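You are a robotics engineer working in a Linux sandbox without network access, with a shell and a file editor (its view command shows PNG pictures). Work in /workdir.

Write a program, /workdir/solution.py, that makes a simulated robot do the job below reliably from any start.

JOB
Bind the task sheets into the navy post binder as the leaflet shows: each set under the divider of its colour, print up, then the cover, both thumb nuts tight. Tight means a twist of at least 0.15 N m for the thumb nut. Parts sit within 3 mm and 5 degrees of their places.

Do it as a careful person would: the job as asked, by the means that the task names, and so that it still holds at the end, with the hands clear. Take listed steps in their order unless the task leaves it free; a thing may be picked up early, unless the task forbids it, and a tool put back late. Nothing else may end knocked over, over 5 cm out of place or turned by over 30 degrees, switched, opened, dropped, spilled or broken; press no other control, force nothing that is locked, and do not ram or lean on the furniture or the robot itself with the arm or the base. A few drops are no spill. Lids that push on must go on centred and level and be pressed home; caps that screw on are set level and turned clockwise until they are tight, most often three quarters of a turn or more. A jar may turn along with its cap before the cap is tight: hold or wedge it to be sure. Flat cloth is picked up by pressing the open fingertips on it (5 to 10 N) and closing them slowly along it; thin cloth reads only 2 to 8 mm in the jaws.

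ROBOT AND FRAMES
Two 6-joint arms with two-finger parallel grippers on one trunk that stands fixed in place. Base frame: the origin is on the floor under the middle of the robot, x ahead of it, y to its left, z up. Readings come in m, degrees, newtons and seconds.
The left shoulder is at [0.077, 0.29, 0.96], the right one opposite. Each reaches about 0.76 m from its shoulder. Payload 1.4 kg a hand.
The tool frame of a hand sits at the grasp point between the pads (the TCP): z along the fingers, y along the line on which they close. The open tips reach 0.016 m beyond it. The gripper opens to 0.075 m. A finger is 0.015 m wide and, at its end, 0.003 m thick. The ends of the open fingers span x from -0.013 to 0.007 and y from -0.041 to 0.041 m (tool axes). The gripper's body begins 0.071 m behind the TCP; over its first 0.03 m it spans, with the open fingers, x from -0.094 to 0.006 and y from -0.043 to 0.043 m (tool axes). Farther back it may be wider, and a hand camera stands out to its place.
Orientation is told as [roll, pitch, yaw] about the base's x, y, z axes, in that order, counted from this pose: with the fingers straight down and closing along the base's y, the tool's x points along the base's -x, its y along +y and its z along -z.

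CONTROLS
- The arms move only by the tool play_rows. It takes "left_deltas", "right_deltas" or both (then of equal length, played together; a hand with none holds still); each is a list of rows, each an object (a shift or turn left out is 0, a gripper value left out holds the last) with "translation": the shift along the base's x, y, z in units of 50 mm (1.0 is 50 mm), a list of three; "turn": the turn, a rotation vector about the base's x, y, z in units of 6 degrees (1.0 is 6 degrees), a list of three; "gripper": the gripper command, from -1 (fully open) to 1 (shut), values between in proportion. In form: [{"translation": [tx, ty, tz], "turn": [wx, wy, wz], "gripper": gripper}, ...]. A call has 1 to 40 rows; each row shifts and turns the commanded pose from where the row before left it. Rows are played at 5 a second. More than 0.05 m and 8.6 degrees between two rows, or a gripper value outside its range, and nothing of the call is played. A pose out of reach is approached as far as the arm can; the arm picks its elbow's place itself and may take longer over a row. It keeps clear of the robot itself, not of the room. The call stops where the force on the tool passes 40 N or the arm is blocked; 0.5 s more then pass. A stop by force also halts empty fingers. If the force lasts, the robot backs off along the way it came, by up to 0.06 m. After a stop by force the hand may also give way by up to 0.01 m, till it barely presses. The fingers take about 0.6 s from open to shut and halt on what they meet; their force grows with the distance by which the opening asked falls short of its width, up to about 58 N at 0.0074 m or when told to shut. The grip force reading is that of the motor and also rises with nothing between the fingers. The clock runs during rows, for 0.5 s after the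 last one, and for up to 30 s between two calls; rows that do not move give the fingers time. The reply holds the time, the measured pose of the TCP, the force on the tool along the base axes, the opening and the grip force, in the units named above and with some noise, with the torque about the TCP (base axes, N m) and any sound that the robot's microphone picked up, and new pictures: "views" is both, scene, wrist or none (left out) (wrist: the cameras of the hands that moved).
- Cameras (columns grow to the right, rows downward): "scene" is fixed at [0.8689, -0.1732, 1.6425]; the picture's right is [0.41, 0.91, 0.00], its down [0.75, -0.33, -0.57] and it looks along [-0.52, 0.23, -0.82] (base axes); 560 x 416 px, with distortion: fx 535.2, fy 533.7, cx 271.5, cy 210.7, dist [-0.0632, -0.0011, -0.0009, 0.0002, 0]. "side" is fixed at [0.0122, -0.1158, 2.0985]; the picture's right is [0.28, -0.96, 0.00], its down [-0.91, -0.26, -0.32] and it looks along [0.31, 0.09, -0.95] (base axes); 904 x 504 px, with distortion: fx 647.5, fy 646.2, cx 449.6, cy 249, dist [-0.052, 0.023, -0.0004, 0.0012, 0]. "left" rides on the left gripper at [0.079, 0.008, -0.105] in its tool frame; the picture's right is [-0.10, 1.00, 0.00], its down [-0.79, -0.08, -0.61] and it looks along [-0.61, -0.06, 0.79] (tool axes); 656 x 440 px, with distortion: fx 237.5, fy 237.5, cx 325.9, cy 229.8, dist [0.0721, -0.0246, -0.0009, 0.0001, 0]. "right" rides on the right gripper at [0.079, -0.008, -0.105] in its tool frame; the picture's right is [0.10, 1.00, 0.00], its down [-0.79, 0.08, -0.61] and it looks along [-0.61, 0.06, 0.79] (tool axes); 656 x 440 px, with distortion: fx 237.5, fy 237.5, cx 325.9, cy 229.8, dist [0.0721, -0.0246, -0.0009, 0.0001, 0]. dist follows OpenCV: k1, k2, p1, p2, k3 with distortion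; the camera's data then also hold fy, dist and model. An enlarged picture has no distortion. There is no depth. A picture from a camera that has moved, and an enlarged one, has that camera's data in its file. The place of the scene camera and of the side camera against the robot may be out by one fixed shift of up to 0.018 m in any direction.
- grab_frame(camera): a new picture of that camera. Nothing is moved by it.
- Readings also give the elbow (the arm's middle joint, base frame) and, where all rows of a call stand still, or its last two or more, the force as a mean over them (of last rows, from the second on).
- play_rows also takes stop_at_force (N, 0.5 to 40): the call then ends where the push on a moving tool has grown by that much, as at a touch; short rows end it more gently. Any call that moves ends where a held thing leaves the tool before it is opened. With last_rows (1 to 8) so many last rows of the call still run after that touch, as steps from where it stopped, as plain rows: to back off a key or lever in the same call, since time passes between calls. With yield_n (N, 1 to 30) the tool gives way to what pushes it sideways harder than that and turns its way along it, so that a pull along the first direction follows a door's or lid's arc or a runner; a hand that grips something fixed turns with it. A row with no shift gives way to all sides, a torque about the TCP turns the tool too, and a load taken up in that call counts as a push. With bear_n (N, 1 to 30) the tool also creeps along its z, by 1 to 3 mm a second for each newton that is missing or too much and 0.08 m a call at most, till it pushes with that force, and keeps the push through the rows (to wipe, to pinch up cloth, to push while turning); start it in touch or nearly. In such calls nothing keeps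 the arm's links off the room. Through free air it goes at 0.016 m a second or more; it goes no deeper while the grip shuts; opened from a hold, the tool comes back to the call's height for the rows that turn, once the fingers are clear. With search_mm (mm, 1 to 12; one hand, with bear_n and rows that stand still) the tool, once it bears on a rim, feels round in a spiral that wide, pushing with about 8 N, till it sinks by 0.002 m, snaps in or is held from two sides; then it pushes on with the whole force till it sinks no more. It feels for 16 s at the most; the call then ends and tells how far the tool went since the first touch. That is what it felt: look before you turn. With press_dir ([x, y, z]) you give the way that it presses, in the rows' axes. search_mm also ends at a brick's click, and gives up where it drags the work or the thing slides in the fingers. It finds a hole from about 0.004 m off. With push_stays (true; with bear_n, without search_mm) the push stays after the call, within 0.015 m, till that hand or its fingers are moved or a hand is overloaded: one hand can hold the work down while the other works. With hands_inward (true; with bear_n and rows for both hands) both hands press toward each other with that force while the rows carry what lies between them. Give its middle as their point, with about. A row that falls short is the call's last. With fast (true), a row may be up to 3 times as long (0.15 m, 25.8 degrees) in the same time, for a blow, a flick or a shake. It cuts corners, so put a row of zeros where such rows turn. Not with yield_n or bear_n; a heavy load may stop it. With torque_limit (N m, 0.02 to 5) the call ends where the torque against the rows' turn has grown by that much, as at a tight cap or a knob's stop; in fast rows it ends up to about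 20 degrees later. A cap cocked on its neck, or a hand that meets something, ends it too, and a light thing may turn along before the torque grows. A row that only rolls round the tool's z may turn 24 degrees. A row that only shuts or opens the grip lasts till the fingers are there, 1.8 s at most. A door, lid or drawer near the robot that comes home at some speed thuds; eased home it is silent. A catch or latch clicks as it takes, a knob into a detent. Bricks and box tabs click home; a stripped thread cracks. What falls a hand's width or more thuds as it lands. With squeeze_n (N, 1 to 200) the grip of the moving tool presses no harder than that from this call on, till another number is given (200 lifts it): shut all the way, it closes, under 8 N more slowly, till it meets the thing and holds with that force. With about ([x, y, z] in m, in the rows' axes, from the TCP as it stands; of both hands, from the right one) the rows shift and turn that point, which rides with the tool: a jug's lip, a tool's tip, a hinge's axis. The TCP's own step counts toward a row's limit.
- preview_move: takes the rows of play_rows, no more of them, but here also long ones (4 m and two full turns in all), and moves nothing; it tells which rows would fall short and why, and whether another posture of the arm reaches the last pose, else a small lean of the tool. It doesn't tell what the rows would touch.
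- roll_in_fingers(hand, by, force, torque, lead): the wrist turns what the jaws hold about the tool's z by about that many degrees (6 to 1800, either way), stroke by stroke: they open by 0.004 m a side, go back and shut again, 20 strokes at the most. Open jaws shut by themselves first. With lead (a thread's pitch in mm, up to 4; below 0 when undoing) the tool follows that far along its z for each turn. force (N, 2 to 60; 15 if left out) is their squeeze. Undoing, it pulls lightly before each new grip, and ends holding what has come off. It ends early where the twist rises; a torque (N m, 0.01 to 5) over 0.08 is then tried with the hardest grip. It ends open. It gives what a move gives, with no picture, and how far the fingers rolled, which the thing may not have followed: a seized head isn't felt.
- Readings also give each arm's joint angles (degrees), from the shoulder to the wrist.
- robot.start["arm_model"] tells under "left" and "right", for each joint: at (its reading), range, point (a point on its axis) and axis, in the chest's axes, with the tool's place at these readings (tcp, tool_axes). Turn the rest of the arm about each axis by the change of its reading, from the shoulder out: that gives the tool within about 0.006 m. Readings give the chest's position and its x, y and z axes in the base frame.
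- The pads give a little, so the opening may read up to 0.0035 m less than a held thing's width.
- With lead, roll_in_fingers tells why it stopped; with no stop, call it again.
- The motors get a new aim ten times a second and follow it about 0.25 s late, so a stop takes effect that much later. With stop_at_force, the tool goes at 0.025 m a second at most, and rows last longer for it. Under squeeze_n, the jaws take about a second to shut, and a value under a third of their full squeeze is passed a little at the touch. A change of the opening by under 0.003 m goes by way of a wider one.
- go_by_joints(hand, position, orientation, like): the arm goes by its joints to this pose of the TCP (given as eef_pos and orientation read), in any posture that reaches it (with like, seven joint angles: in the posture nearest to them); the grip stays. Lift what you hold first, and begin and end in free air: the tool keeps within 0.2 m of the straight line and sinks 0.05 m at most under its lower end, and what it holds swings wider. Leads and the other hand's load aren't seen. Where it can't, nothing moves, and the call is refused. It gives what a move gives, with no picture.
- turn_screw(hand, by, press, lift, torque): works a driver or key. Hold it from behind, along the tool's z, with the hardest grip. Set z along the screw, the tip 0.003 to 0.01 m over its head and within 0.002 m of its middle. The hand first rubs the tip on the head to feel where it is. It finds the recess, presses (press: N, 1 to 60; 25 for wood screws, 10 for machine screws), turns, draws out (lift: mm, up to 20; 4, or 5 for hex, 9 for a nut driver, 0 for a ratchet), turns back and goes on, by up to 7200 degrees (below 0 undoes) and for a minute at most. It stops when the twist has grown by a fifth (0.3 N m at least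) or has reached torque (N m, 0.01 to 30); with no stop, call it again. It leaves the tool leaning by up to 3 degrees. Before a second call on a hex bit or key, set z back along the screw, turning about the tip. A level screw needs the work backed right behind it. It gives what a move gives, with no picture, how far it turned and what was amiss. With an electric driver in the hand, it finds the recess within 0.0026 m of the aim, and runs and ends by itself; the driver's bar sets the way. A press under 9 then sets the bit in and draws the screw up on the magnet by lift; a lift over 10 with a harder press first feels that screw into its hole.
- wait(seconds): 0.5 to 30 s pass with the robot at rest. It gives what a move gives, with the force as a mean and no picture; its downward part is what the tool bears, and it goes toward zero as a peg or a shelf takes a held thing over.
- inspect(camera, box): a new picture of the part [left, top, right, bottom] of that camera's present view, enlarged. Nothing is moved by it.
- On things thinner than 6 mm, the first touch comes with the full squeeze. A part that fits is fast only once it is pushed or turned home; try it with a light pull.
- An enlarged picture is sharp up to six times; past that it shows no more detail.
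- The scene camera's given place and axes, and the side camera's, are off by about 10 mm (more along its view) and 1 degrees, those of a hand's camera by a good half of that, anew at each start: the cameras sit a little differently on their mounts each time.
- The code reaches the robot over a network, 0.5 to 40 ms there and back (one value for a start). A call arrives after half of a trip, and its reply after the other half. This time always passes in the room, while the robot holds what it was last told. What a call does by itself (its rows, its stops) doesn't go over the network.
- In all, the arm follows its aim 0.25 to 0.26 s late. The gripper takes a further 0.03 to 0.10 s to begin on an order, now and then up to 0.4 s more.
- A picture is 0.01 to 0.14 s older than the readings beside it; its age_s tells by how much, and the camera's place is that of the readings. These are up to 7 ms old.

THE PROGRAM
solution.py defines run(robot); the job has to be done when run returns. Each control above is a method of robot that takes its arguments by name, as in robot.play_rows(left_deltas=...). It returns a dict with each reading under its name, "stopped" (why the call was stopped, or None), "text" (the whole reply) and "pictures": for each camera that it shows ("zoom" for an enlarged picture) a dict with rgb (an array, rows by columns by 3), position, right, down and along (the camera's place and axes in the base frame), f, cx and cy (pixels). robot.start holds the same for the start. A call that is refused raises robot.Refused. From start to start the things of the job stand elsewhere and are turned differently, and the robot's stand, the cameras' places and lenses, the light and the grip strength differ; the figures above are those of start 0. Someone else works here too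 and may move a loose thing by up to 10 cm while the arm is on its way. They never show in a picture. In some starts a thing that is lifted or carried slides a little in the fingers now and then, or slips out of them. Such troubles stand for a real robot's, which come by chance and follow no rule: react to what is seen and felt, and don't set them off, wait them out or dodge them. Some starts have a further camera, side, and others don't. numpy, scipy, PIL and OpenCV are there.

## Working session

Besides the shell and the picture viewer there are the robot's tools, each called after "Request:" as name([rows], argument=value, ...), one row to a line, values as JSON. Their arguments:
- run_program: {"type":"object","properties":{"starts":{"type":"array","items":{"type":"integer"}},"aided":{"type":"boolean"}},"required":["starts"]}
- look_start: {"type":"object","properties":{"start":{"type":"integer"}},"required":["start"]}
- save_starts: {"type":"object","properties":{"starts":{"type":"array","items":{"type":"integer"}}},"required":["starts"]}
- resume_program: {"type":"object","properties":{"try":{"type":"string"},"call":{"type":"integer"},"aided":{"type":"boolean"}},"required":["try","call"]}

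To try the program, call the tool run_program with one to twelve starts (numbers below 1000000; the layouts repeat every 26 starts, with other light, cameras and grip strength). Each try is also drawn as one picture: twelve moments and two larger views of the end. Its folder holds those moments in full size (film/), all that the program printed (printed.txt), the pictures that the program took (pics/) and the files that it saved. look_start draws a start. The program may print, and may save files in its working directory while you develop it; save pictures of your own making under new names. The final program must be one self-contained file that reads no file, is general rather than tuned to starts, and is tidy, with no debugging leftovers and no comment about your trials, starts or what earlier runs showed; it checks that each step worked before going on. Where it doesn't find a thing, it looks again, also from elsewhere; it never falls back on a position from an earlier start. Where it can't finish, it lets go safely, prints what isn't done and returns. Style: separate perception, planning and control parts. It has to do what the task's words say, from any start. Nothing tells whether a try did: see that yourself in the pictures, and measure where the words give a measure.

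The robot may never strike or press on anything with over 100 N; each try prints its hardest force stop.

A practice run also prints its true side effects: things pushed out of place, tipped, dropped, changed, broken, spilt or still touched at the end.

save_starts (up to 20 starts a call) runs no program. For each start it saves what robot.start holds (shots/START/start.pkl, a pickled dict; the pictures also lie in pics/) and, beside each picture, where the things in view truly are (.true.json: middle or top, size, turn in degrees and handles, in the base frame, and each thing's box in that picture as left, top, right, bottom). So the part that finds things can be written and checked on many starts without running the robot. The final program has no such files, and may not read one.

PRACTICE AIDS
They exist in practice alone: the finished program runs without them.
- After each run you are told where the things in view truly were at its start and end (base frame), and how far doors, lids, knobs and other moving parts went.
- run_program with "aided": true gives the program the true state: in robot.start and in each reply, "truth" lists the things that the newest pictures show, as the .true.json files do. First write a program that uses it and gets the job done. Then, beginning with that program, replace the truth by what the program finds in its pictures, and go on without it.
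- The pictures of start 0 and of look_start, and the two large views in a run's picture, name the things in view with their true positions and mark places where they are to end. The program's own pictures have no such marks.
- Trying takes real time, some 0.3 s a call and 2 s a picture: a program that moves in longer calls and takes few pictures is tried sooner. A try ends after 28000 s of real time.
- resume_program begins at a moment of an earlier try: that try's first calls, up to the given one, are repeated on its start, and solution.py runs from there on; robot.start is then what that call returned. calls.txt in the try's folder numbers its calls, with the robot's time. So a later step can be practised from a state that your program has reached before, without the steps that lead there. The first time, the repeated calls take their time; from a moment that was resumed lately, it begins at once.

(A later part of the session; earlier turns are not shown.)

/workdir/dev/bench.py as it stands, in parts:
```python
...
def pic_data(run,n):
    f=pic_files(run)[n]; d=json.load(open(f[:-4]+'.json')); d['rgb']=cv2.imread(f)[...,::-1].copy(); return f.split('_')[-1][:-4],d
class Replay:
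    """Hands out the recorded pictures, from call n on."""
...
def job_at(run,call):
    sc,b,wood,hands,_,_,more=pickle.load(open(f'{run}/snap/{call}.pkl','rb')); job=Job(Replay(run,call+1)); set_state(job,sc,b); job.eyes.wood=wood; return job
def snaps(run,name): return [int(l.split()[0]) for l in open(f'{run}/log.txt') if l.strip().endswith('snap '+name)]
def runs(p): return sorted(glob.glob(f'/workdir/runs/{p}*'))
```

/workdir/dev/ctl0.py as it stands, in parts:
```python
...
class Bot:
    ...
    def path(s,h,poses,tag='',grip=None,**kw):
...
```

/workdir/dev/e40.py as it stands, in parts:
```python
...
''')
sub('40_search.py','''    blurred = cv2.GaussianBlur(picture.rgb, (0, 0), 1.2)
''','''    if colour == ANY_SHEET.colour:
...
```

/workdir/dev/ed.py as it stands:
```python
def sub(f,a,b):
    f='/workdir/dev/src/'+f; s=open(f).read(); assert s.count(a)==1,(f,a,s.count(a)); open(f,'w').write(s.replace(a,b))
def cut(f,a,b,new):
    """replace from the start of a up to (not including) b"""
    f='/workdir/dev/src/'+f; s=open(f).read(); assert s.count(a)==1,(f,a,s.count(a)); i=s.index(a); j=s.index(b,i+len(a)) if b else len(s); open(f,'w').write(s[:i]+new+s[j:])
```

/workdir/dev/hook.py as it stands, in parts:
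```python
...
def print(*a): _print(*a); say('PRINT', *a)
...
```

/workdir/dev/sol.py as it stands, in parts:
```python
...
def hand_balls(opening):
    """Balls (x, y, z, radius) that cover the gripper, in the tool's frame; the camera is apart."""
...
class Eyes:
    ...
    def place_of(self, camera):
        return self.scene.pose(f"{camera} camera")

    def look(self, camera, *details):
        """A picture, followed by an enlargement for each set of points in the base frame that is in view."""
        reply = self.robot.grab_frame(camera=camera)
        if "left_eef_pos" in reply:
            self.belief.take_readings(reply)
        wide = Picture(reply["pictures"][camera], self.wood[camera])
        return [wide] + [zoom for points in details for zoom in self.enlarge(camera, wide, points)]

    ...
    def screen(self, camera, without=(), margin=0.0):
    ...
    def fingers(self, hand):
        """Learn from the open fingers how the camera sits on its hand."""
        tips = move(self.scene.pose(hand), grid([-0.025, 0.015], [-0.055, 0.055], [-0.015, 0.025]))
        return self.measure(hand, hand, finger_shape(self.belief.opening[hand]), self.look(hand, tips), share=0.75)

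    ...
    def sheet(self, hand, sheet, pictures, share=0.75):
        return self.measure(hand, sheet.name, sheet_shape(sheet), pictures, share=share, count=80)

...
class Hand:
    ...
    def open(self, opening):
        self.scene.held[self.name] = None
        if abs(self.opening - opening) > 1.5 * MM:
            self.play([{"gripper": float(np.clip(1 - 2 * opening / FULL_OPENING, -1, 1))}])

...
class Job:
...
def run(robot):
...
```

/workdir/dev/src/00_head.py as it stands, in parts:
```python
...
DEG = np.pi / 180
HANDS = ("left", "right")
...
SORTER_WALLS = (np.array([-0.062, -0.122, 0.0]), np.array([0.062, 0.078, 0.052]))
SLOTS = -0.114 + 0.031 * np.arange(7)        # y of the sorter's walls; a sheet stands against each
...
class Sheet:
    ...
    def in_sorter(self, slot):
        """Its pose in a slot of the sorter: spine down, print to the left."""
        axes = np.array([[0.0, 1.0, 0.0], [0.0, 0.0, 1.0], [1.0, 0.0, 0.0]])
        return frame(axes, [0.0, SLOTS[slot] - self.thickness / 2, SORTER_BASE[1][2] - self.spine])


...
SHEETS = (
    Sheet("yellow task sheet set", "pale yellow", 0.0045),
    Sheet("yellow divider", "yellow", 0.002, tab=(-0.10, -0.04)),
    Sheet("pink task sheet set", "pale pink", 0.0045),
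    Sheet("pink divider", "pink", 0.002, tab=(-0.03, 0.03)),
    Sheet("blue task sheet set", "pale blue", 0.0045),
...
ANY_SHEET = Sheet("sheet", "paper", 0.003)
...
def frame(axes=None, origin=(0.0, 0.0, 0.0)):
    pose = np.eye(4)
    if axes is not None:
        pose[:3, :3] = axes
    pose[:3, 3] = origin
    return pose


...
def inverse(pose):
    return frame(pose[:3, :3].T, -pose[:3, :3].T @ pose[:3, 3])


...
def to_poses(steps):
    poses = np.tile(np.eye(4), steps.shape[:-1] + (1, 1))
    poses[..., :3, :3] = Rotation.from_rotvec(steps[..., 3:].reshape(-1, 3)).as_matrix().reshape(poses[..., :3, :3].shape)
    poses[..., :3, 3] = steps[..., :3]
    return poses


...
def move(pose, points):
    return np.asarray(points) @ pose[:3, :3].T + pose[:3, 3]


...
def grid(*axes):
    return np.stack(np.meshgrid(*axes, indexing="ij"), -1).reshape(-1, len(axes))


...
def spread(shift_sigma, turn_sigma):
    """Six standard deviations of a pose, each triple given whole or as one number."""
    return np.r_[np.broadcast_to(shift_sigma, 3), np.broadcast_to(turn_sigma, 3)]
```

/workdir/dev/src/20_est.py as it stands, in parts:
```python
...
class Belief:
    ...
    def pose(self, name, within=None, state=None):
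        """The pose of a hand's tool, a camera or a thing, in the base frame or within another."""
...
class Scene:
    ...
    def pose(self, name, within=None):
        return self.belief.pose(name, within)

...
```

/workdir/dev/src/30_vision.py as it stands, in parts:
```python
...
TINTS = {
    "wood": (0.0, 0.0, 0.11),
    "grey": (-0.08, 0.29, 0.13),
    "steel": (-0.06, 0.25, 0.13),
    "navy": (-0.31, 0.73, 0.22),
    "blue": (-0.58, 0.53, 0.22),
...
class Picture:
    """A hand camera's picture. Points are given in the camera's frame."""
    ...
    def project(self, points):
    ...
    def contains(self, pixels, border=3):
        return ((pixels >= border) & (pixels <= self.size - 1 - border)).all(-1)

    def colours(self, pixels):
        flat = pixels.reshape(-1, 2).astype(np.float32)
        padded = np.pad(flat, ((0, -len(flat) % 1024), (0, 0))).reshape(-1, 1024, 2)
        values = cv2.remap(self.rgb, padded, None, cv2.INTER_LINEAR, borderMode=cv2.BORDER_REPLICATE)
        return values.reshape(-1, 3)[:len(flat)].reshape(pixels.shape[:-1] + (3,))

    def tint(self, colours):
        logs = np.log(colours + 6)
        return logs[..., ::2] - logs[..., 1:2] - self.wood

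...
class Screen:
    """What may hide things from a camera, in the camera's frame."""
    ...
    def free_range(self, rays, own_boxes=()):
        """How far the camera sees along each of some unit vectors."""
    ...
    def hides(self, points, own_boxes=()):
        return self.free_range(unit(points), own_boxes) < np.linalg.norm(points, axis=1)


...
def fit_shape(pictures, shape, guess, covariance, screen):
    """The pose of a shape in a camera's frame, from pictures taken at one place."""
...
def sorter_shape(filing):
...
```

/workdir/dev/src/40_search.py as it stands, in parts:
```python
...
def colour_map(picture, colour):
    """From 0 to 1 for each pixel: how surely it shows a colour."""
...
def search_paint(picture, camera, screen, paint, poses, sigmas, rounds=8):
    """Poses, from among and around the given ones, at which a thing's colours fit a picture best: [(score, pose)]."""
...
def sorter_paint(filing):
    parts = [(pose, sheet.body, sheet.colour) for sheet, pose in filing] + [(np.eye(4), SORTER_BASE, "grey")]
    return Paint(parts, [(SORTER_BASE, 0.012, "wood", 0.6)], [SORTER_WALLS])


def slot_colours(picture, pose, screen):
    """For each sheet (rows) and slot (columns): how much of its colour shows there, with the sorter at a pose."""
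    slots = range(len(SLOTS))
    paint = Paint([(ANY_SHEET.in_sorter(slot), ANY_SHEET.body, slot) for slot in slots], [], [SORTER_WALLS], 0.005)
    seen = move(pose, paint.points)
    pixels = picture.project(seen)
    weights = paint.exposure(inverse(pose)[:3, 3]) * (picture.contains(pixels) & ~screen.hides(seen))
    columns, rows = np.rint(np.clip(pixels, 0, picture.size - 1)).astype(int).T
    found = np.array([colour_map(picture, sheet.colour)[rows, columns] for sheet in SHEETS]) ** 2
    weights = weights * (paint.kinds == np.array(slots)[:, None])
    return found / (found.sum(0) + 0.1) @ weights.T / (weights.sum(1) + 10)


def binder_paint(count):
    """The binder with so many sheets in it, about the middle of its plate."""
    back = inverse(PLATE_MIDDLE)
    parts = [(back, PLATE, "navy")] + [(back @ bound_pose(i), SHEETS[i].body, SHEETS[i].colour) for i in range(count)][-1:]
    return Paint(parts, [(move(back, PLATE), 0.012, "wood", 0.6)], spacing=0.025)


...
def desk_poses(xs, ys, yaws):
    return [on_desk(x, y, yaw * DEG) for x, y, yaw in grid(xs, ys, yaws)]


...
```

```bash
cd /workdir/dev && sed -n '/^class Screen/,/^class Probe/p' src/30_vision.py | head -50 && cat > e41.py <<'EOF'
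import sys; sys.path.insert(0,'/workdir/dev')
from ed import *
cut('40_search.py','def slot_colours(','def binder_paint','''def slot_colours(picture, screen, poses):
    """For poses of the sorter in the camera's frame: how many pixels bear out each sheet (rows) in each slot."""
    maps = np.array([colour_map(picture, sheet.colour) for sheet in SHEETS]) ** 2
    pixels = grid(*[np.arange(1, size, 2) for size in picture.size])
    found = (maps / (maps.sum(0) + 0.1))[:, pixels[:, 1], pixels[:, 0]]
    found, rays = found[:, found.max(0) > 0.1], picture.rays(pixels[found.max(0) > 0.1])
    free = screen.free_range(rays)

    def covers(sheet, points):
        local = move(inverse(sheet.in_sorter(0)), points)[..., :2]
        return np.any([((low[:2] < local) & (local < high[:2])).all(-1) for low, high in sheet.boxes], 0)

    def tally(pose):
        eye, ways = inverse(pose)[:3, 3], rays @ pose[:3, :3]
        ranges = (SLOTS[:, None] - ANY_SHEET.thickness / 2 - eye[1]) / ways[:, 1]
        points = eye + ranges[..., None] * ways
        open_to_view = (ranges > 0) & (ranges < free) & (points[..., 2] > SORTER_WALLS[1][2])
        open_to_view &= ranges <= np.where(open_to_view & covers(ANY_SHEET, points), ranges, np.inf).min(0)
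        return np.array([(open_to_view & covers(sheet, points)) @ own for sheet, own in zip(SHEETS, found)])

    return np.array([tally(pose) for pose in poses])


''')
EOF
python3 e41.py && python3 build.py && cat > t23.py <<'EOF'
from bench import *
import sys,time
from multiprocessing import Pool
TRUE=[3,0,1,6,5,2,4]
def best(M):
    o=linear_sum_assignment(-M)[1]; return M[range(7),o].sum(),o.tolist()
def one(run):
    job=Job(Replay(run,1)); e,sc=job.eyes,job.scene
    for h in HANDS: e.fingers(h)
    pic=e.look('left')[0]; cam=e.place_of('left'); screen=e.screen('left',['sorter'])
    poses=desk_poses(np.arange(0.28,0.62,0.03),np.arange(-0.4,0.3,0.02),np.arange(-24,25,12)); sig=spread((0.015,0.012,0),(0,0,8*DEG))
    blank=search_paint(pic,cam,screen,sorter_paint([(ANY_SHEET,ANY_SHEET.in_sorter(i)) for i in range(7)]),poses,sig,6)
    t=time.time(); out=run[-12:]
    for steps in (grid([0],np.arange(-0.03,0.031,0.006),[0],[0],[0],[0]),grid([0],np.arange(-0.03,0.031,0.006),[0],[0],[0],np.array([-8,0,8])*DEG)):
        Ms=slot_colours(pic,screen,inverse(cam)@blank[0][1]@to_poses(steps))
        for f in (lambda M:M,np.sqrt):
            r=[best(f(M)) for M in Ms]; k=max(range(len(r)),key=lambda k:r[k][0]); o=r[k][1]
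            out+=f' | {"ok" if o==TRUE else o} {steps[k][1]*1e3:.0f} {steps[k][5]/DEG:.0f}'
    return out+f' {Ms[k][range(7),o].round()} {time.time()-t:.1f}s'
if __name__=='__main__':
    with Pool(2) as p:
        for r in p.imap(one,runs('027')+runs('032')+runs('038')): print(r)
EOF
export OMP_NUM_THREADS=1 OPENBLAS_NUM_THREADS=1; python3 t23.py
```

```text
class Screen:
    """What may hide things from a camera, in the camera's frame."""
    boxes: list      # (pose, (low, high))
    centres: np.ndarray = ()
    radii: np.ndarray = ()

    def free_range(self, rays, own_boxes=()):
        """How far the camera sees along each of some unit vectors."""
        ranges = np.full(len(rays), np.inf)
        for pose, (low, high) in list(self.boxes) + list(own_boxes):
            eye, way = inverse(pose)[:3, 3], rays @ pose[:3, :3]
            way = np.where(np.abs(way) < 1e-9, 1e-9, way)
            first, last = (low - eye) / way, (high - eye) / way
            enter, leave = np.minimum(first, last).max(1), np.maximum(first, last).min(1)
            ranges = np.where((enter < leave) & (leave > 0), np.minimum(ranges, enter), ranges)
        if len(self.radii):
            along = rays @ self.centres.T
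            inside = self.radii ** 2 - np.square(self.centres).sum(1) + along ** 2
            half = np.sqrt(np.maximum(inside, 0))
            ranges = np.minimum(ranges, np.where((inside > 0) & (along + half > 0), along - half, np.inf).min(1))
        return ranges

    def hides(self, points, own_boxes=()):
        return self.free_range(unit(points), own_boxes) < np.linalg.norm(points, axis=1)


class Probe:
027_start124 | ok -6 0 | ok -6 0 | ok -6 -8 | ok -6 -8 [  76.  145.  230. 2052.  344.  427. 1718.] 12.9s
027_start125 | [4, 1, 2, 6, 0, 3, 5] -24 0 | [4, 1, 2, 6, 0, 3, 5] -24 0 | [4, 1, 2, 6, 0, 3, 5] -24 0 | [4, 1, 2, 6, 0, 3, 5] -24 0 [145. 562. 448. 112. 254. 280. 403.] 13.6s
027_start126 | ok -0 0 | ok -0 0 | ok -0 0 | ok -0 0 [238. 726. 451. 299. 141. 371. 541.] 12.6s
027_start127 | ok 6 0 | ok 6 0 | ok 6 0 | ok 6 0 [  15.  465.  482. 1085.  233.  410. 1012.] 11.9s
027_start128 | ok 12 0 | ok 12 0 | ok 12 0 | ok 12 0 [150. 458. 352. 415.  97. 223. 274.] 11.4s
027_start129 | ok 6 0 | ok 6 0 | ok 6 0 | ok 6 0 [  25.  593.  482. 1044.  174.  427.  926.] 10.5s
027_start130 | ok -0 0 | ok -0 0 | ok 6 8 | ok 6 8 [  63.  443.  509. 1186.  354.  506. 1044.] 12.7s
027_start131 | [0, 1, 2, 6, 5, 3, 4] 12 0 | [0, 1, 2, 6, 5, 3, 4] 12 0 | [0, 1, 2, 6, 5, 3, 4] 12 0 | ok 30 8 [  88.  138.  255. 1435.  329.  306. 1162.] 13.6s
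027_start132 | ok -0 0 | ok -0 0 | ok -0 0 | ok -0 0 [  83.  358.  501. 1538.  354.  681. 1543.] 10.4s
027_start133 | ok -18 0 | ok -18 0 | ok -18 0 | ok -18 0 [  83.  385.  548. 1288.  399.  694. 1460.] 12.0s
027_start134 | ok 12 0 | ok 12 0 | ok 12 8 | ok 12 8 [  14.  229.  293. 1820.  442.  369. 1360.] 10.8s
027_start135 | ok 6 0 | ok 6 0 | ok 6 0 | ok -0 -8 [ 103.   19.   72. 1915.  406.  225. 1324.] 10.9s
032_start136 | ok -12 0 | ok -12 0 | ok -12 0 | ok -12 0 [ 139.  383.  666.  846.  262.  543. 1183.] 10.0s
032_start137 | ok -6 0 | ok -12 0 | ok -12 -8 | ok -12 -8 [   0.  151.  197. 2228.  463.  415. 1576.] 11.3s
032_start138 | ok -18 0 | ok -18 0 | ok -18 0 | ok -18 0 [125. 295. 253. 233. 166. 191. 368.] 13.0s
032_start139 | ok -0 0 | ok -0 0 | ok -0 0 | ok -0 0 [  24.  399.  526. 1290.  373.  522. 1068.] 12.5s
032_start140 | ok 12 0 | ok 6 0 | ok 12 0 | ok 6 0 [146. 436. 336. 409. 107. 224. 338.] 12.6s
032_start141 | ok -12 0 | [4, 0, 1, 6, 5, 2, 3] -12 0 | ok -12 0 | [4, 0, 1, 6, 5, 2, 3] -12 0 [133. 240. 318. 707. 305. 248. 608.] 10.4s
032_start142 | ok -6 0 | ok -6 0 | ok -18 -8 | ok -18 -8 [251. 370. 390. 389. 233. 459. 866.] 11.7s
032_start143 | [0, 1, 2, 6, 5, 3, 4] 6 0 | [0, 1, 2, 6, 5, 3, 4] 6 0 | ok 24 8 | ok 30 8 [116. 362. 327. 991. 247. 344. 903.] 10.0s
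032_start144 | ok -0 0 | [0, 1, 5, 6, 4, 2, 3] 24 0 | [0, 2, 1, 6, 5, 3, 4] -12 -8 | ok -0 -8 [  64.    5.   70. 2197.  433.  165. 1330.] 12.0s
032_start145 | ok -6 0 | ok -6 0 | ok -6 0 | ok -6 0 [181. 277. 408. 402. 258. 317. 686.] 13.2s
032_start146 | [0, 1, 2, 6, 5, 3, 4] 6 0 | [0, 1, 2, 6, 5, 3, 4] 6 0 | [0, 1, 2, 6, 5, 3, 4] 6 0 | [0, 1, 2, 6, 5, 3, 4] 6 0 [   8.  170.  192. 1733.  460.  312. 1307.] 12.1s
032_start147 | [4, 1, 2, 6, 0, 3, 5] -30 0 | [4, 1, 2, 6, 0, 3, 5] -30 0 | [4, 1, 2, 6, 0, 3, 5] -30 0 | [4, 1, 2, 6, 0, 3, 5] -30 0 [103. 497. 386. 236. 209. 275. 447.] 12.8s
038_start148 | ok -0 0 | [4, 0, 1, 6, 5, 2, 3] -0 0 | ok -0 0 | [4, 0, 1, 6, 5, 2, 3] -0 0 [120. 301. 382. 925. 271. 366. 741.] 13.1s
038_start149 | ok -0 0 | ok -6 0 | ok -0 0 | ok -6 0 [  44.  154.  248. 1217.  420.  338. 1133.] 13.4s
038_start150 | ok 6 0 | ok 6 0 | ok 6 0 | ok 6 0 [  86.  403.  519. 1132.  360.  630. 1358.] 14.7s
038_start151 | [4, 1, 2, 6, 0, 3, 5] -18 0 | [4, 1, 2, 6, 0, 3, 5] -18 0 | [4, 1, 2, 6, 0, 3, 5] -18 0 | [4, 1, 2, 6, 0, 3, 5] -18 0 [135. 503. 361.  90. 220. 248. 286.] 16.0s
038_start152 | ok -6 0 | ok -6 0 | ok -6 0 | ok -6 0 [ 173.  318.  454. 1249.  277.  633. 1428.] 13.2s
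038_start153 | ok -12 0 | ok -12 0 | ok -12 0 | ok -12 0 [   0.  166.  192. 3174.  571.  335. 1445.] 13.6s
038_start154 | [0, 1, 2, 6, 5, 3, 4] -12 0 | ok 6 0 | [0, 1, 2, 6, 5, 3, 4] -18 -8 | [4, 0, 1, 6, 5, 2, 3] 12 8 [115. 610. 526. 756. 279. 475. 804.] 12.3s
038_start155 | ok 6 0 | ok 6 0 | ok 6 0 | ok 6 0 [   0.  232.  348. 2163.  417.  520. 1394.] 12.8s
038_start156 | [0, 1, 2, 6, 5, 3, 4] -12 0 | [0, 1, 2, 6, 5, 3, 4] -12 0 | ok 12 8 | ok 12 8 [  92.  231.  373. 1599.  443.  669. 1565.] 13.6s
038_start164 | ok -18 0 | ok -18 0 | ok -18 0 | ok -18 0 [ 117.  212.  275. 1055.  367.  397. 1168.] 12.8s
038_start168 | ok -12 0 | ok -12 0 | ok -18 -8 | ok -24 -8 [213. 292. 384. 269. 213. 357. 711.] 11.6s
038_start169 | ok 6 0 | ok 6 0 | ok 6 0 | ok 6 0 [  61.  487.  550. 1151.  235.  515. 1169.] 9.8s
```

```bash
cd /workdir/dev && cat > t24.py <<'EOF'
from bench import *
import sys,time,re
from multiprocessing import Pool
TRUE=[3,0,1,6,5,2,4]
def best(M):
    o=linear_sum_assignment(-M)[1]; return M[range(7),o].sum(),o.tolist()
def margin(M):
    s,o=best(M); r=[]
    for j in range(7):
        N=M.copy(); N[j,o[j]]=-1e6; r.append(s-best(N)[0])
    return min(r)
def one(run):
    L=open(f'{run}/log.txt').read().splitlines()
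    calls=[int(l.split()[0]) for l in L if re.search(r'm\d+ right sorter',l)][:3]
    job=job_at(run,snaps(run,'bind_sheet')[0]); sc=job.scene; e=job.eyes
    out=run[-12:]; total=0
    filing=[(s,s.in_sorter(i)) for s,i in zip(SHEETS,TRUE)]
    for c in calls[:2]:
        k,d=pic_data(run,c); pic=Picture(d,e.wood['right'])
        cam=frame(np.array([d['right'],d['down'],d['along']]).T,d['position'])
        balls=hand_balls(0.075); tool=inverse(cam)@cam@inverse(sc.pose('right camera','right'))
        screen=Screen([],move(tool,balls[:-3,:3]),balls[:-3,3])
        screen=Screen([])
        fit=fit_shape([pic],sorter_shape(filing),inverse(cam)@sc.pose('sorter'),np.diag(spread(0.012,4*DEG)**2),screen)
        steps=grid([0],np.arange(-0.036,0.037,0.006),[0],[0],[0],[0])
        t=time.time(); Ms=slot_colours(pic,screen,fit.pose@to_poses(steps))
        r=[best(M) for M in Ms]; k=max(range(len(r)),key=lambda k:r[k][0]); o=r[k][1]; o0=r[6][1]; total=total+Ms[6]
        out+=f' | {fit.share:.2f} {"ok" if o0==TRUE else o0} {margin(Ms[6]):.0f} {"ok" if o==TRUE else o} {steps[k][1]*1e3:.0f} {Ms[6][range(7),TRUE].round()}'
    return out
if __name__=='__main__':
    with Pool(2) as p:
        for r in p.imap(one,runs('032')+runs('038')): print(r)
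EOF
export OMP_NUM_THREADS=1 OPENBLAS_NUM_THREADS=1; python3 t24.py; python3 - <<'EOF'
import sys; sys.path.insert(0,'/workdir/dev')
from bench import *
ims=[pic_data('/workdir/runs/'+r,c)[1]['rgb'][...,::-1] for r in ('038_start149','038_start154') for c in (5,20,22)]
cv2.imwrite('/workdir/out/a.jpg',np.vstack([np.hstack([cv2.resize(i,(560,376)) for i in ims[k:k+3]]) for k in (0,3)]))
EOF
```

```text
032_start136 | 0.80 ok 74 ok -0 [ 509. 1206.  400. 1662.  817.   41.  553.] | 0.81 ok 27 ok 6 [ 823. 1252. 1004.  544.  273.  564.  748.]
032_start137 | 0.78 ok 135 ok -0 [ 465. 1016.  350. 1493.  641.   28.  624.] | 0.79 ok 231 ok 6 [ 880. 1229.  985.  565.  174.  636. 1005.]
032_start138 | 0.81 [3, 0, 1, 6, 4, 2, 5] 143 [3, 0, 1, 6, 4, 2, 5] -0 [ 530. 1527.  403. 1645.  872.    4.  515.] | 0.78 ok 22 ok -0 [ 837. 1063. 1070.  543.  278.  584.  752.]
032_start139 | 0.77 [3, 0, 1, 6, 4, 2, 5] 292 [3, 0, 1, 6, 4, 2, 5] -0 [ 487. 1273.  305. 1648.  726.  112.  593.] | 0.82 [3, 0, 1, 6, 4, 5, 2] 107 ok 6 [ 547. 1314.  701.  519.  268.  543.  762.]
032_start140 | 0.82 [3, 0, 1, 6, 4, 2, 5] 16 [3, 0, 1, 6, 4, 2, 5] -0 [ 702. 1693.  445. 1923.  887.   49.  754.] | 0.88 ok 339 [4, 1, 2, 6, 0, 3, 5] -30 [ 831. 2363.  831.  459.   46.  737. 1104.]
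032_start141 | 0.77 [3, 0, 1, 6, 4, 2, 5] 57 [3, 0, 1, 6, 4, 2, 5] -0 [ 516. 1460.  422. 1696.  794.   23.  516.] | 0.78 ok 42 ok -0 [1004. 1192. 1147.  491.  265.  747.  732.]
032_start142 | 0.77 [3, 0, 1, 6, 4, 2, 5] 47 [3, 0, 1, 6, 4, 2, 5] -0 [ 572. 1407.  440. 1654.  742.   45.  711.] | 0.79 ok 198 ok 6 [ 912. 1450.  860.  494.  225.  628.  880.]
032_start143 | 0.71 [3, 0, 1, 6, 4, 2, 5] 69 [3, 0, 1, 6, 4, 2, 5] -0 [ 666. 1692.  517. 2110.  920.   27.  723.] | 0.75 ok 193 ok 6 [ 977. 1304.  996.  510.  211.  710.  900.]
032_start144 | 0.79 [3, 0, 1, 6, 4, 2, 5] 58 [3, 0, 1, 6, 4, 2, 5] -0 [ 617. 1057.  178. 1371.  668.  158.  548.] | 0.85 ok 42 ok -0 [674. 261. 631. 617. 403. 618. 649.]
032_start145 | 0.80 [3, 0, 1, 6, 4, 2, 5] 261 [3, 0, 1, 6, 4, 2, 5] -0 [ 815. 1302.  304. 1863.  879.  101.  621.] | 0.78 [3, 0, 1, 6, 4, 2, 5] 67 [3, 0, 1, 6, 4, 2, 5] -0 [1023.  980. 1100.  558.  280.  837.  696.]
032_start146 | 0.85 [3, 0, 1, 6, 4, 2, 5] 116 [3, 0, 1, 6, 4, 2, 5] -0 [ 782. 1340.  313. 1892.  909.   86.  635.] | 0.82 ok 13 ok -0 [1014. 1249. 1165.  567.  247.  768.  809.]
032_start147 | 0.81 ok 113 ok -0 [ 754.  873.  175. 1711.  777.  136.  823.] | 0.82 ok 140 ok 6 [ 846. 1253.  609.  548.  234.  569.  840.]
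038_start148 | 0.83 [3, 0, 1, 6, 4, 2, 5] 51 [3, 0, 1, 6, 4, 2, 5] -0 [ 601. 1118.  246. 1507.  748.  133.  554.] | 0.83 ok 100 ok 6 [ 780. 1468. 1111.  495.  235.  618.  790.]
038_start149 | 0.81 [3, 0, 1, 6, 4, 2, 5] 107 [3, 0, 1, 6, 4, 2, 5] -0 [ 556. 1158.  289. 1458.  734.   89.  474.] | 0.83 [3, 0, 1, 6, 4, 2, 5] 46 [3, 0, 1, 6, 4, 2, 5] -0 [ 816. 1068. 1132.  596.  253.  767.  789.]
038_start150 | 0.80 ok 203 ok -0 [ 770. 1381.  363. 1720.  842.   87.  890.] | 0.80 ok 282 ok -0 [ 978. 1480.  780.  514.  195.  795.  991.]
038_start151 | 0.82 [3, 0, 1, 6, 4, 2, 5] 125 [3, 0, 1, 6, 4, 2, 5] -0 [ 775. 1271.  248. 1691.  798.  108.  632.] | 0.82 ok 13 ok -0 [1008. 1335. 1292.  526.  248.  769.  787.]
038_start152 | 0.78 [3, 0, 1, 6, 4, 2, 5] 30 [3, 0, 1, 6, 4, 2, 5] -0 [ 475. 1173.  378. 1725.  840.   57.  520.] | 0.80 [3, 0, 1, 6, 4, 2, 5] 49 ok 6 [ 723. 1265. 1122.  535.  296.  552.  682.]
038_start153 | 0.78 ok 153 ok -0 [ 497. 1613.  589. 1900.  946.   39.  579.] | 0.78 ok 222 ok 6 [ 945. 1020.  675.  581.  224.  650.  936.]
038_start154 | 0.77 [3, 0, 1, 6, 4, 2, 5] 73 [3, 0, 1, 6, 4, 2, 5] -0 [ 510. 1141.  229. 1664.  715.  148.  715.] | 0.84 ok 27 ok 6 [ 570. 1626.  617.  429.  227.  524.  794.]
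038_start155 | 0.76 ok 108 ok -0 [ 528. 1481.  462. 1953.  824.   12.  657.] | 0.79 ok 231 ok -0 [1017. 1032. 1002.  529.  244.  687.  889.]
038_start156 | 0.79 ok 23 [2, 0, 3, 5, 4, 1, 6] 36 [ 503.  648.  135. 1140.  571.  106.  422.] | 0.80 ok 81 ok 6 [ 796. 1324.  662.  519.  244.  556.  807.]
038_start164 | 0.80 [3, 0, 1, 6, 4, 2, 5] 85 [3, 0, 1, 6, 4, 2, 5] -0 [ 536. 1416.  347. 1634.  777.   65.  530.] | 0.82 ok 94 ok -0 [ 817. 1248. 1211.  557.  218.  705.  840.]
038_start168 | 0.78 ok 155 ok -0 [ 603. 1401.  421. 1747.  847.   54.  739.] | 0.81 ok 198 ok 6 [ 910. 1340.  767.  533.  217.  635.  894.]
038_start169 | 0.71 [3, 0, 1, 6, 4, 2, 5] 5 [3, 0, 1, 6, 4, 2, 5] -0 [ 681. 1627.  554. 2163.  969.   27.  654.] | 0.80 ok 180 ok -0 [ 979. 1257.  858.  534.  230.  680.  866.]
```

View /workdir/out/a.jpg

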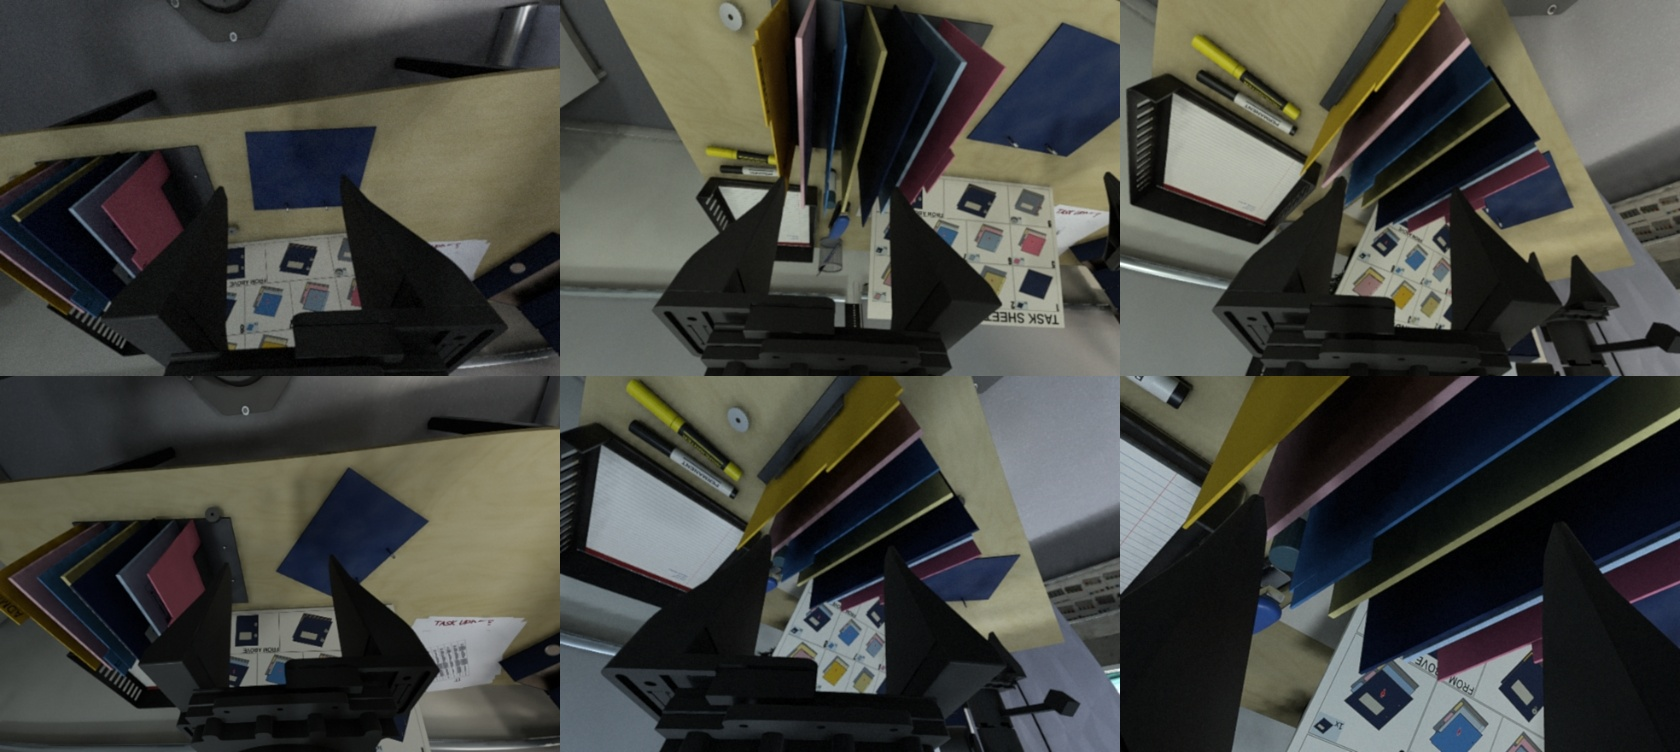

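```bash
cd /workdir/dev && cat > t25.py <<'EOF'
from bench import *
import sys,time,re
from multiprocessing import Pool
TRUE=[3,0,1,6,5,2,4]
def one(run):
    L=open(f'{run}/log.txt').read().splitlines()
    calls=[int(l.split()[0]) for l in L if re.search(r'm\d+ right sorter',l)][:2]
    job=job_at(run,snaps(run,'bind_sheet')[0]); sc=job.scene; e=job.eyes
    filing=[(s,s.in_sorter(i)) for s,i in zip(SHEETS,TRUE)]; res=[]
    for c in [5]+calls:
        k,d=pic_data(run,c); pic=Picture(d,e.wood[k])
        cam=frame(np.array([d['right'],d['down'],d['along']]).T,d['position'])
        balls=hand_balls(0.075); balls=balls[balls[:,2]>-0.08]; balls=balls[balls[:,0]<0.03]
        screen=Screen([],move(inverse(sc.pose(f'{k} camera',k)),balls[:,:3]),balls[:,3]+0.002)
        fit=fit_shape([pic],sorter_shape(filing),inverse(cam)@sc.pose('sorter'),np.diag(spread(0.015,5*DEG)**2),screen)
        res.append((d,e.wood[k],screen,fit.pose,fit.share,inverse(cam)@sc.pose('sorter')))
    return run[-12:],res
if __name__=='__main__':
    with Pool(2) as p: R=p.map(one,runs('027')+runs('032')+runs('038'))
    pickle.dump(R,open('/workdir/out/slots.pkl','wb'))
    print([[round(x[4],2) for x in r[1]] for r in R])
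    # colours of the top strips
    for v in range(3):
        print('view',v)
        for s,i in zip(SHEETS,TRUE):
            out=[]
            for name,res in R:
                d,wood,screen,pose,share,_=res[v]; pic=Picture(d,wood)
                pts=move(pose@s.in_sorter(i),grid(s.fore-np.array([0.0,0.003,0.006,0.009]),np.arange(-0.1,0.1,0.003),[0]))
                boxes=[(pose@o.in_sorter(k),b) for o,k in zip(SHEETS,TRUE) if o is not s for b in o.boxes]
                px=pic.project(pts); ok=pic.contains(px)&~screen.hides(pts,boxes)
                if ok.sum()>30:
                    c=np.median(pic.colours(px[ok]),0); out.append(np.r_[pic.tint(c),np.log(c.mean())])
            out=np.array(out); print(' ',s.colour,len(out),out.mean(0),out.std(0),TINTS[s.colour])
EOF
export OMP_NUM_THREADS=1 OPENBLAS_NUM_THREADS=1; python3 t25.py 2>&1 | cut -c1-900; sed -n '/^class Probe/,/^def finger_shape/p' src/30_vision.py | head -130
```

```text
[[np.float64(0.81), np.float64(0.82), np.float64(0.86)], [np.float64(0.85), np.float64(0.82), np.float64(0.83)], [np.float64(0.87), np.float64(0.81), np.float64(0.86)], [np.float64(0.88), np.float64(0.75), np.float64(0.84)], [np.float64(0.89), np.float64(0.81), np.float64(0.82)], [np.float64(0.8), np.float64(0.78), np.float64(0.85)], [np.float64(0.85), np.float64(0.82), np.float64(0.89)], [np.float64(0.83), np.float64(0.84), np.float64(0.88)], [np.float64(0.91), np.float64(0.79), np.float64(0.83)], [np.float64(0.88), np.float64(0.82), np.float64(0.87)], [np.float64(0.79), np.float64(0.82), np.float64(0.83)], [np.float64(0.87), np.float64(0.82), np.float64(0.89)], [np.float64(0.86), np.float64(0.83), np.float64(0.85)], [np.float64(0.82), np.float64(0.79), np.float64(0.81)], [np.float64(0.82), np.float64(0.84), np.float64(0.85)], [np.float64(0.83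), np.float64(0.87), np.float64(0.88)], [np.
view 0
  pale yellow 14 [-0.05  0.1   4.43] [0.03 0.13 0.43] (-0.04, -0.13, 0.15)
  yellow 36 [ 0.25 -1.09  3.47] [0.03 0.07 0.22] (0.22, -0.85, 0.35)
  pale pink 36 [0.15 0.42 3.89] [0.02 0.04 0.26] (0.14, 0.36, 0.16)
  pink 33 [0.57 0.43 4.13] [0.02 0.02 0.13] (0.58, 0.43, 0.22)
  pale blue 35 [-0.09  0.45  3.96] [0.05 0.03 0.16] (-0.2, 0.42, 0.17)
  blue 36 [-0.63  0.57  3.36] [0.04 0.04 0.23] (-0.58, 0.53, 0.22)
  navy 36 [-0.28  0.88  2.48] [0.04 0.04 0.2 ] (-0.31, 0.73, 0.22)
view 1
  pale yellow 36 [-0.01 -0.11  4.58] [0.01 0.01 0.15] (-0.04, -0.13, 0.15)
  yellow 36 [ 0.19 -0.91  3.83] [0.04 0.12 0.22] (0.22, -0.85, 0.35)
  pale pink 36 [0.14 0.31 4.72] [0.01 0.01 0.17] (0.14, 0.36, 0.16)
  pink 36 [0.59 0.53 3.78] [0.02 0.02 0.14] (0.58, 0.43, 0.22)
  pale blue 36 [-0.27  0.42  3.91] [0.03 0.02 0.21] (-0.2, 0.42, 0.17)
  blue 36 [-0.42  0.55  3.94] [0.07 0.07 0.25] (-0.58, 0.53, 0.22)
  navy 36 [-0.29  0.69  2.94] [0.03 0.02 0.23] (-0.31, 0.73, 0.22)
view 2
  pale yellow 36 [-0.02 -0.16  4.03] [0.01 0.03 0.16] (-0.04, -0.13, 0.15)
  yellow 36 [ 0.13 -0.99  4.31] [0.01 0.11 0.17] (0.22, -0.85, 0.35)
  pale pink 36 [0.15 0.29 4.56] [0.02 0.01 0.2 ] (0.14, 0.36, 0.16)
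  pink 36 [0.59 0.52 3.81] [0.02 0.02 0.13] (0.58, 0.43, 0.22)
  pale blue 35 [-0.23  0.4   4.25] [0.04 0.03 0.25] (-0.2, 0.42, 0.17)
  blue 36 [-0.61  0.7   3.37] [0.03 0.03 0.17] (-0.58, 0.53, 0.22)
  navy 36 [-0.3   0.79  2.47] [0.03 0.04 0.21] (-0.31, 0.73, 0.22)
class Probe:
    """The colours across each visible edge point of a thing at a guessed pose, in one picture."""

    def __init__(self, picture, shape, pose, screen, reach):
        edges, boxes = shape(inverse(pose)[:3, 3])
        points, tangents, outward, tints, shades, weights, runs = edges.arrays()
        seen = move(pose, points)
        across = unit(np.cross(seen, tangents @ pose[:3, :3].T))
        across *= np.sign((across * (outward @ pose[:3, :3].T)).sum(1))[:, None]
        pixels = picture.project(seen)
        keep = (seen[:, 2] > 0.02) & picture.contains(pixels, 5)
        beside = seen + 0.4 * MM * across - 0.6 * MM * unit(seen)
        keep[keep] = ~screen.hides(beside[keep], [(pose @ at, box) for at, box in boxes])
        points, pixels, self.runs = points[keep], pixels[keep], runs[keep]
        self.points, self.pixels, self.weights = points, pixels, weights[keep]
        self.count = len(points)
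        if not self.count:
            return
        along = unit(picture.project(move(pose, points + 1e-4 * tangents[keep])) - pixels)
        normals = along[:, ::-1] * [1, -1]
        normals *= np.sign((normals * (picture.project((seen + 1e-4 * across)[keep]) - pixels)).sum(1))[:, None]
        self.normals = normals
        self.jacobian = np.stack([((picture.project(move(pose @ to_pose(step), points)) - pixels) * normals).sum(1)
                                  for step in 1e-5 * np.eye(6)], 1) / 1e-5
        self.reach = reach
        offsets = np.arange(-reach - 3, reach + 4)
        line = pixels[:, None] + offsets[:, None] * normals[:, None]
        colours = np.mean([picture.colours(line + s * along[:, None]) for s in (-1.2, 0, 1.2)], 0)
        slope = gaussian_filter1d(colours, 0.9, axis=1, order=1)
        self.slope = np.linalg.norm(slope, axis=2)[:, 3:-3]
        contrast = np.linalg.norm(slope / (gaussian_filter1d(colours, 2.0, axis=1) + 25), axis=2)[:, 3:-3]
        like = picture.likeness(gaussian_filter1d(colours, 0.7, axis=1), tints[keep][:, None])
        fitting = np.where(tints[keep][:, 2:] > 1, 0.6,
                           0.2 + 0.4 * like[:, 1:-5] + 0.4 * np.clip(2 * (like[:, 1:-5] - like[:, 5:-1]), -0.4, 1))
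        peak = self.slope >= np.maximum(np.roll(self.slope, 1, 1), np.roll(self.slope, -1, 1))
        peak &= picture.contains(line[:, 3:-3], 1)
        shade = np.log((colours[:, 5:-1].sum(2) + 20) / (colours[:, 1:-5].sum(2) + 20))
        peak &= (shades[keep, :1] < shade) & (shade < shades[keep, 1:])
        peak[:, [0, -1]] = False
        self.peaks = peak * fitting * contrast ** 2 / (contrast ** 2 + 0.06 ** 2)

    def nearest(self, expected, window):
        """For each point the best edge near the expected offset: its offset and its strength."""
        offsets = np.arange(-self.reach, self.reach + 1)
        best = (self.peaks * np.exp(-0.5 * ((offsets - expected[:, None]) / window) ** 2)).argmax(1)
        best, rows = np.clip(best, 1, 2 * self.reach - 1), np.arange(self.count)
        before, at, after = (self.slope[rows, best + i] for i in (-1, 0, 1))
        fraction = np.clip(0.5 * (after - before) / np.maximum(2 * at - before - after, 1e-6), -0.5, 0.5)
        return offsets[best] + fraction, self.peaks[rows, best]


@dataclass
class Fit:
    pose: np.ndarray
    information: np.ndarray
    share: float = 0.0      # of the edge points in view that lie on an edge in the picture
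    count: int = 0
    strength: float = 0.0   # the same share, with faint edges counting less


def search_edges(probes, covariance, rng):
    """The pose step that puts the most edge points on edges: an annealed random search."""
    root = np.linalg.cholesky(covariance + 1e-14 * np.eye(6))
    chosen = [rng.permutation(probe.count)[:500 // len(probes)] for probe in probes]
    slopes = np.vstack([probe.jacobian[rows] for probe, rows in zip(probes, chosen)]) @ root
    peaks = np.vstack([probe.peaks[rows] * probe.weights[rows, None] for probe, rows in zip(probes, chosen)])
    reach, rows = probes[0].reach, np.arange(len(peaks))
    typical = np.sqrt(np.square(slopes).sum(1).mean())
    swarm, blur = rng.normal(size=(2500, 6)), max(1.0, typical / 2.5)
    for _ in range(9):
        offsets = np.arange(-reach, reach + 1)
        bell = np.exp(-0.5 * ((offsets[:, None] - offsets) / blur) ** 2)
        field = np.pad((peaks[:, :, None] * bell).max(1), ((0, 0), (1, 1)))
        at = np.clip(np.rint(swarm @ slopes.T).astype(int) + reach + 1, 0, 2 * reach + 2)
        score = field[rows, at].mean(1) - 0.0015 * np.square(swarm).sum(1)
        elite = swarm[np.argsort(-score)[:60]]
        pairs = rng.integers(0, len(elite), (3, 900))
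        swarm = np.vstack([elite, elite[pairs[0] // 2] + 0.55 * (elite[pairs[1]] - elite[pairs[2]])])
        blur = max(0.9, blur * 0.75)
    return root @ elite[0]


def fit_shape(pictures, shape, guess, covariance, screen):
    """The pose of a shape in a camera's frame, from pictures taken at one place."""
    rng = np.random.default_rng(0)
    pose, prior = guess, np.linalg.inv(covariance + 1e-14 * np.eye(6))

    def probe_all(reach):
        return [p for p in (Probe(picture, shape, pose, screen, reach) for picture in pictures) if p.count >= 6]

    for scale in (1.0, 0.15):
        probes = probe_all(4)
        if not probes:
            return Fit(guess, np.zeros((6, 6)))
        widest = max(np.sqrt(np.percentile(((p.jacobian @ covariance) * p.jacobian).sum(1), 85)) for p in probes)
        if scale * widest > 0.7:
            probes = probe_all(int(np.clip(2.5 * scale * widest + 3, 5, 60)))
            pose = pose @ to_pose(search_edges(probes, covariance * scale ** 2, rng))
    for window in (2.0, 1.2):
        probes = probe_all(6)
        if not probes:
            return Fit(guess, np.zeros((6, 6)))
        jacobian, step = np.vstack([p.jacobian for p in probes]), np.zeros(6)
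        weights = np.concatenate([p.weights * np.minimum(1, 14 / np.bincount(p.runs)[p.runs]) for p in probes])
        for _ in range(5):
            found, strength = map(np.concatenate, zip(*(p.nearest(p.jacobian @ step, window) for p in probes)))
            miss = found - jacobian @ step
            trust = weights * np.minimum(1, strength / 0.3) / (1 + (miss / (0.5 * window)) ** 2) ** 2 / 0.45 ** 2
            information = jacobian.T @ (jacobian * trust[:, None])
            step = np.linalg.solve(information + prior,
                                   jacobian.T @ (trust * found) - prior @ to_step(inverse(guess) @ pose))
        pose = pose @ to_pose(step)
    hit = (np.abs(found - jacobian @ step) < 1.2) & (strength > 0.06)
    weights = np.concatenate([p.weights for p in probes])
    return Fit(pose, information, np.average(hit, weights=weights), len(hit),
               np.average(hit * np.minimum(1, strength / 0.35), weights=weights))


# Corners of a finger's outline, in the tool's frame with the gripper shut.
FINGER = np.array([[4.6, 0, 16], [-8.5, 0, 16], [6.2, 1.9, 14.5], [6.9, 6.3, -13.3], [7.4, 23.7, -56.2],
                   [-45.1, 1.1, -31]]) * MM


def finger_shape(opening):
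```

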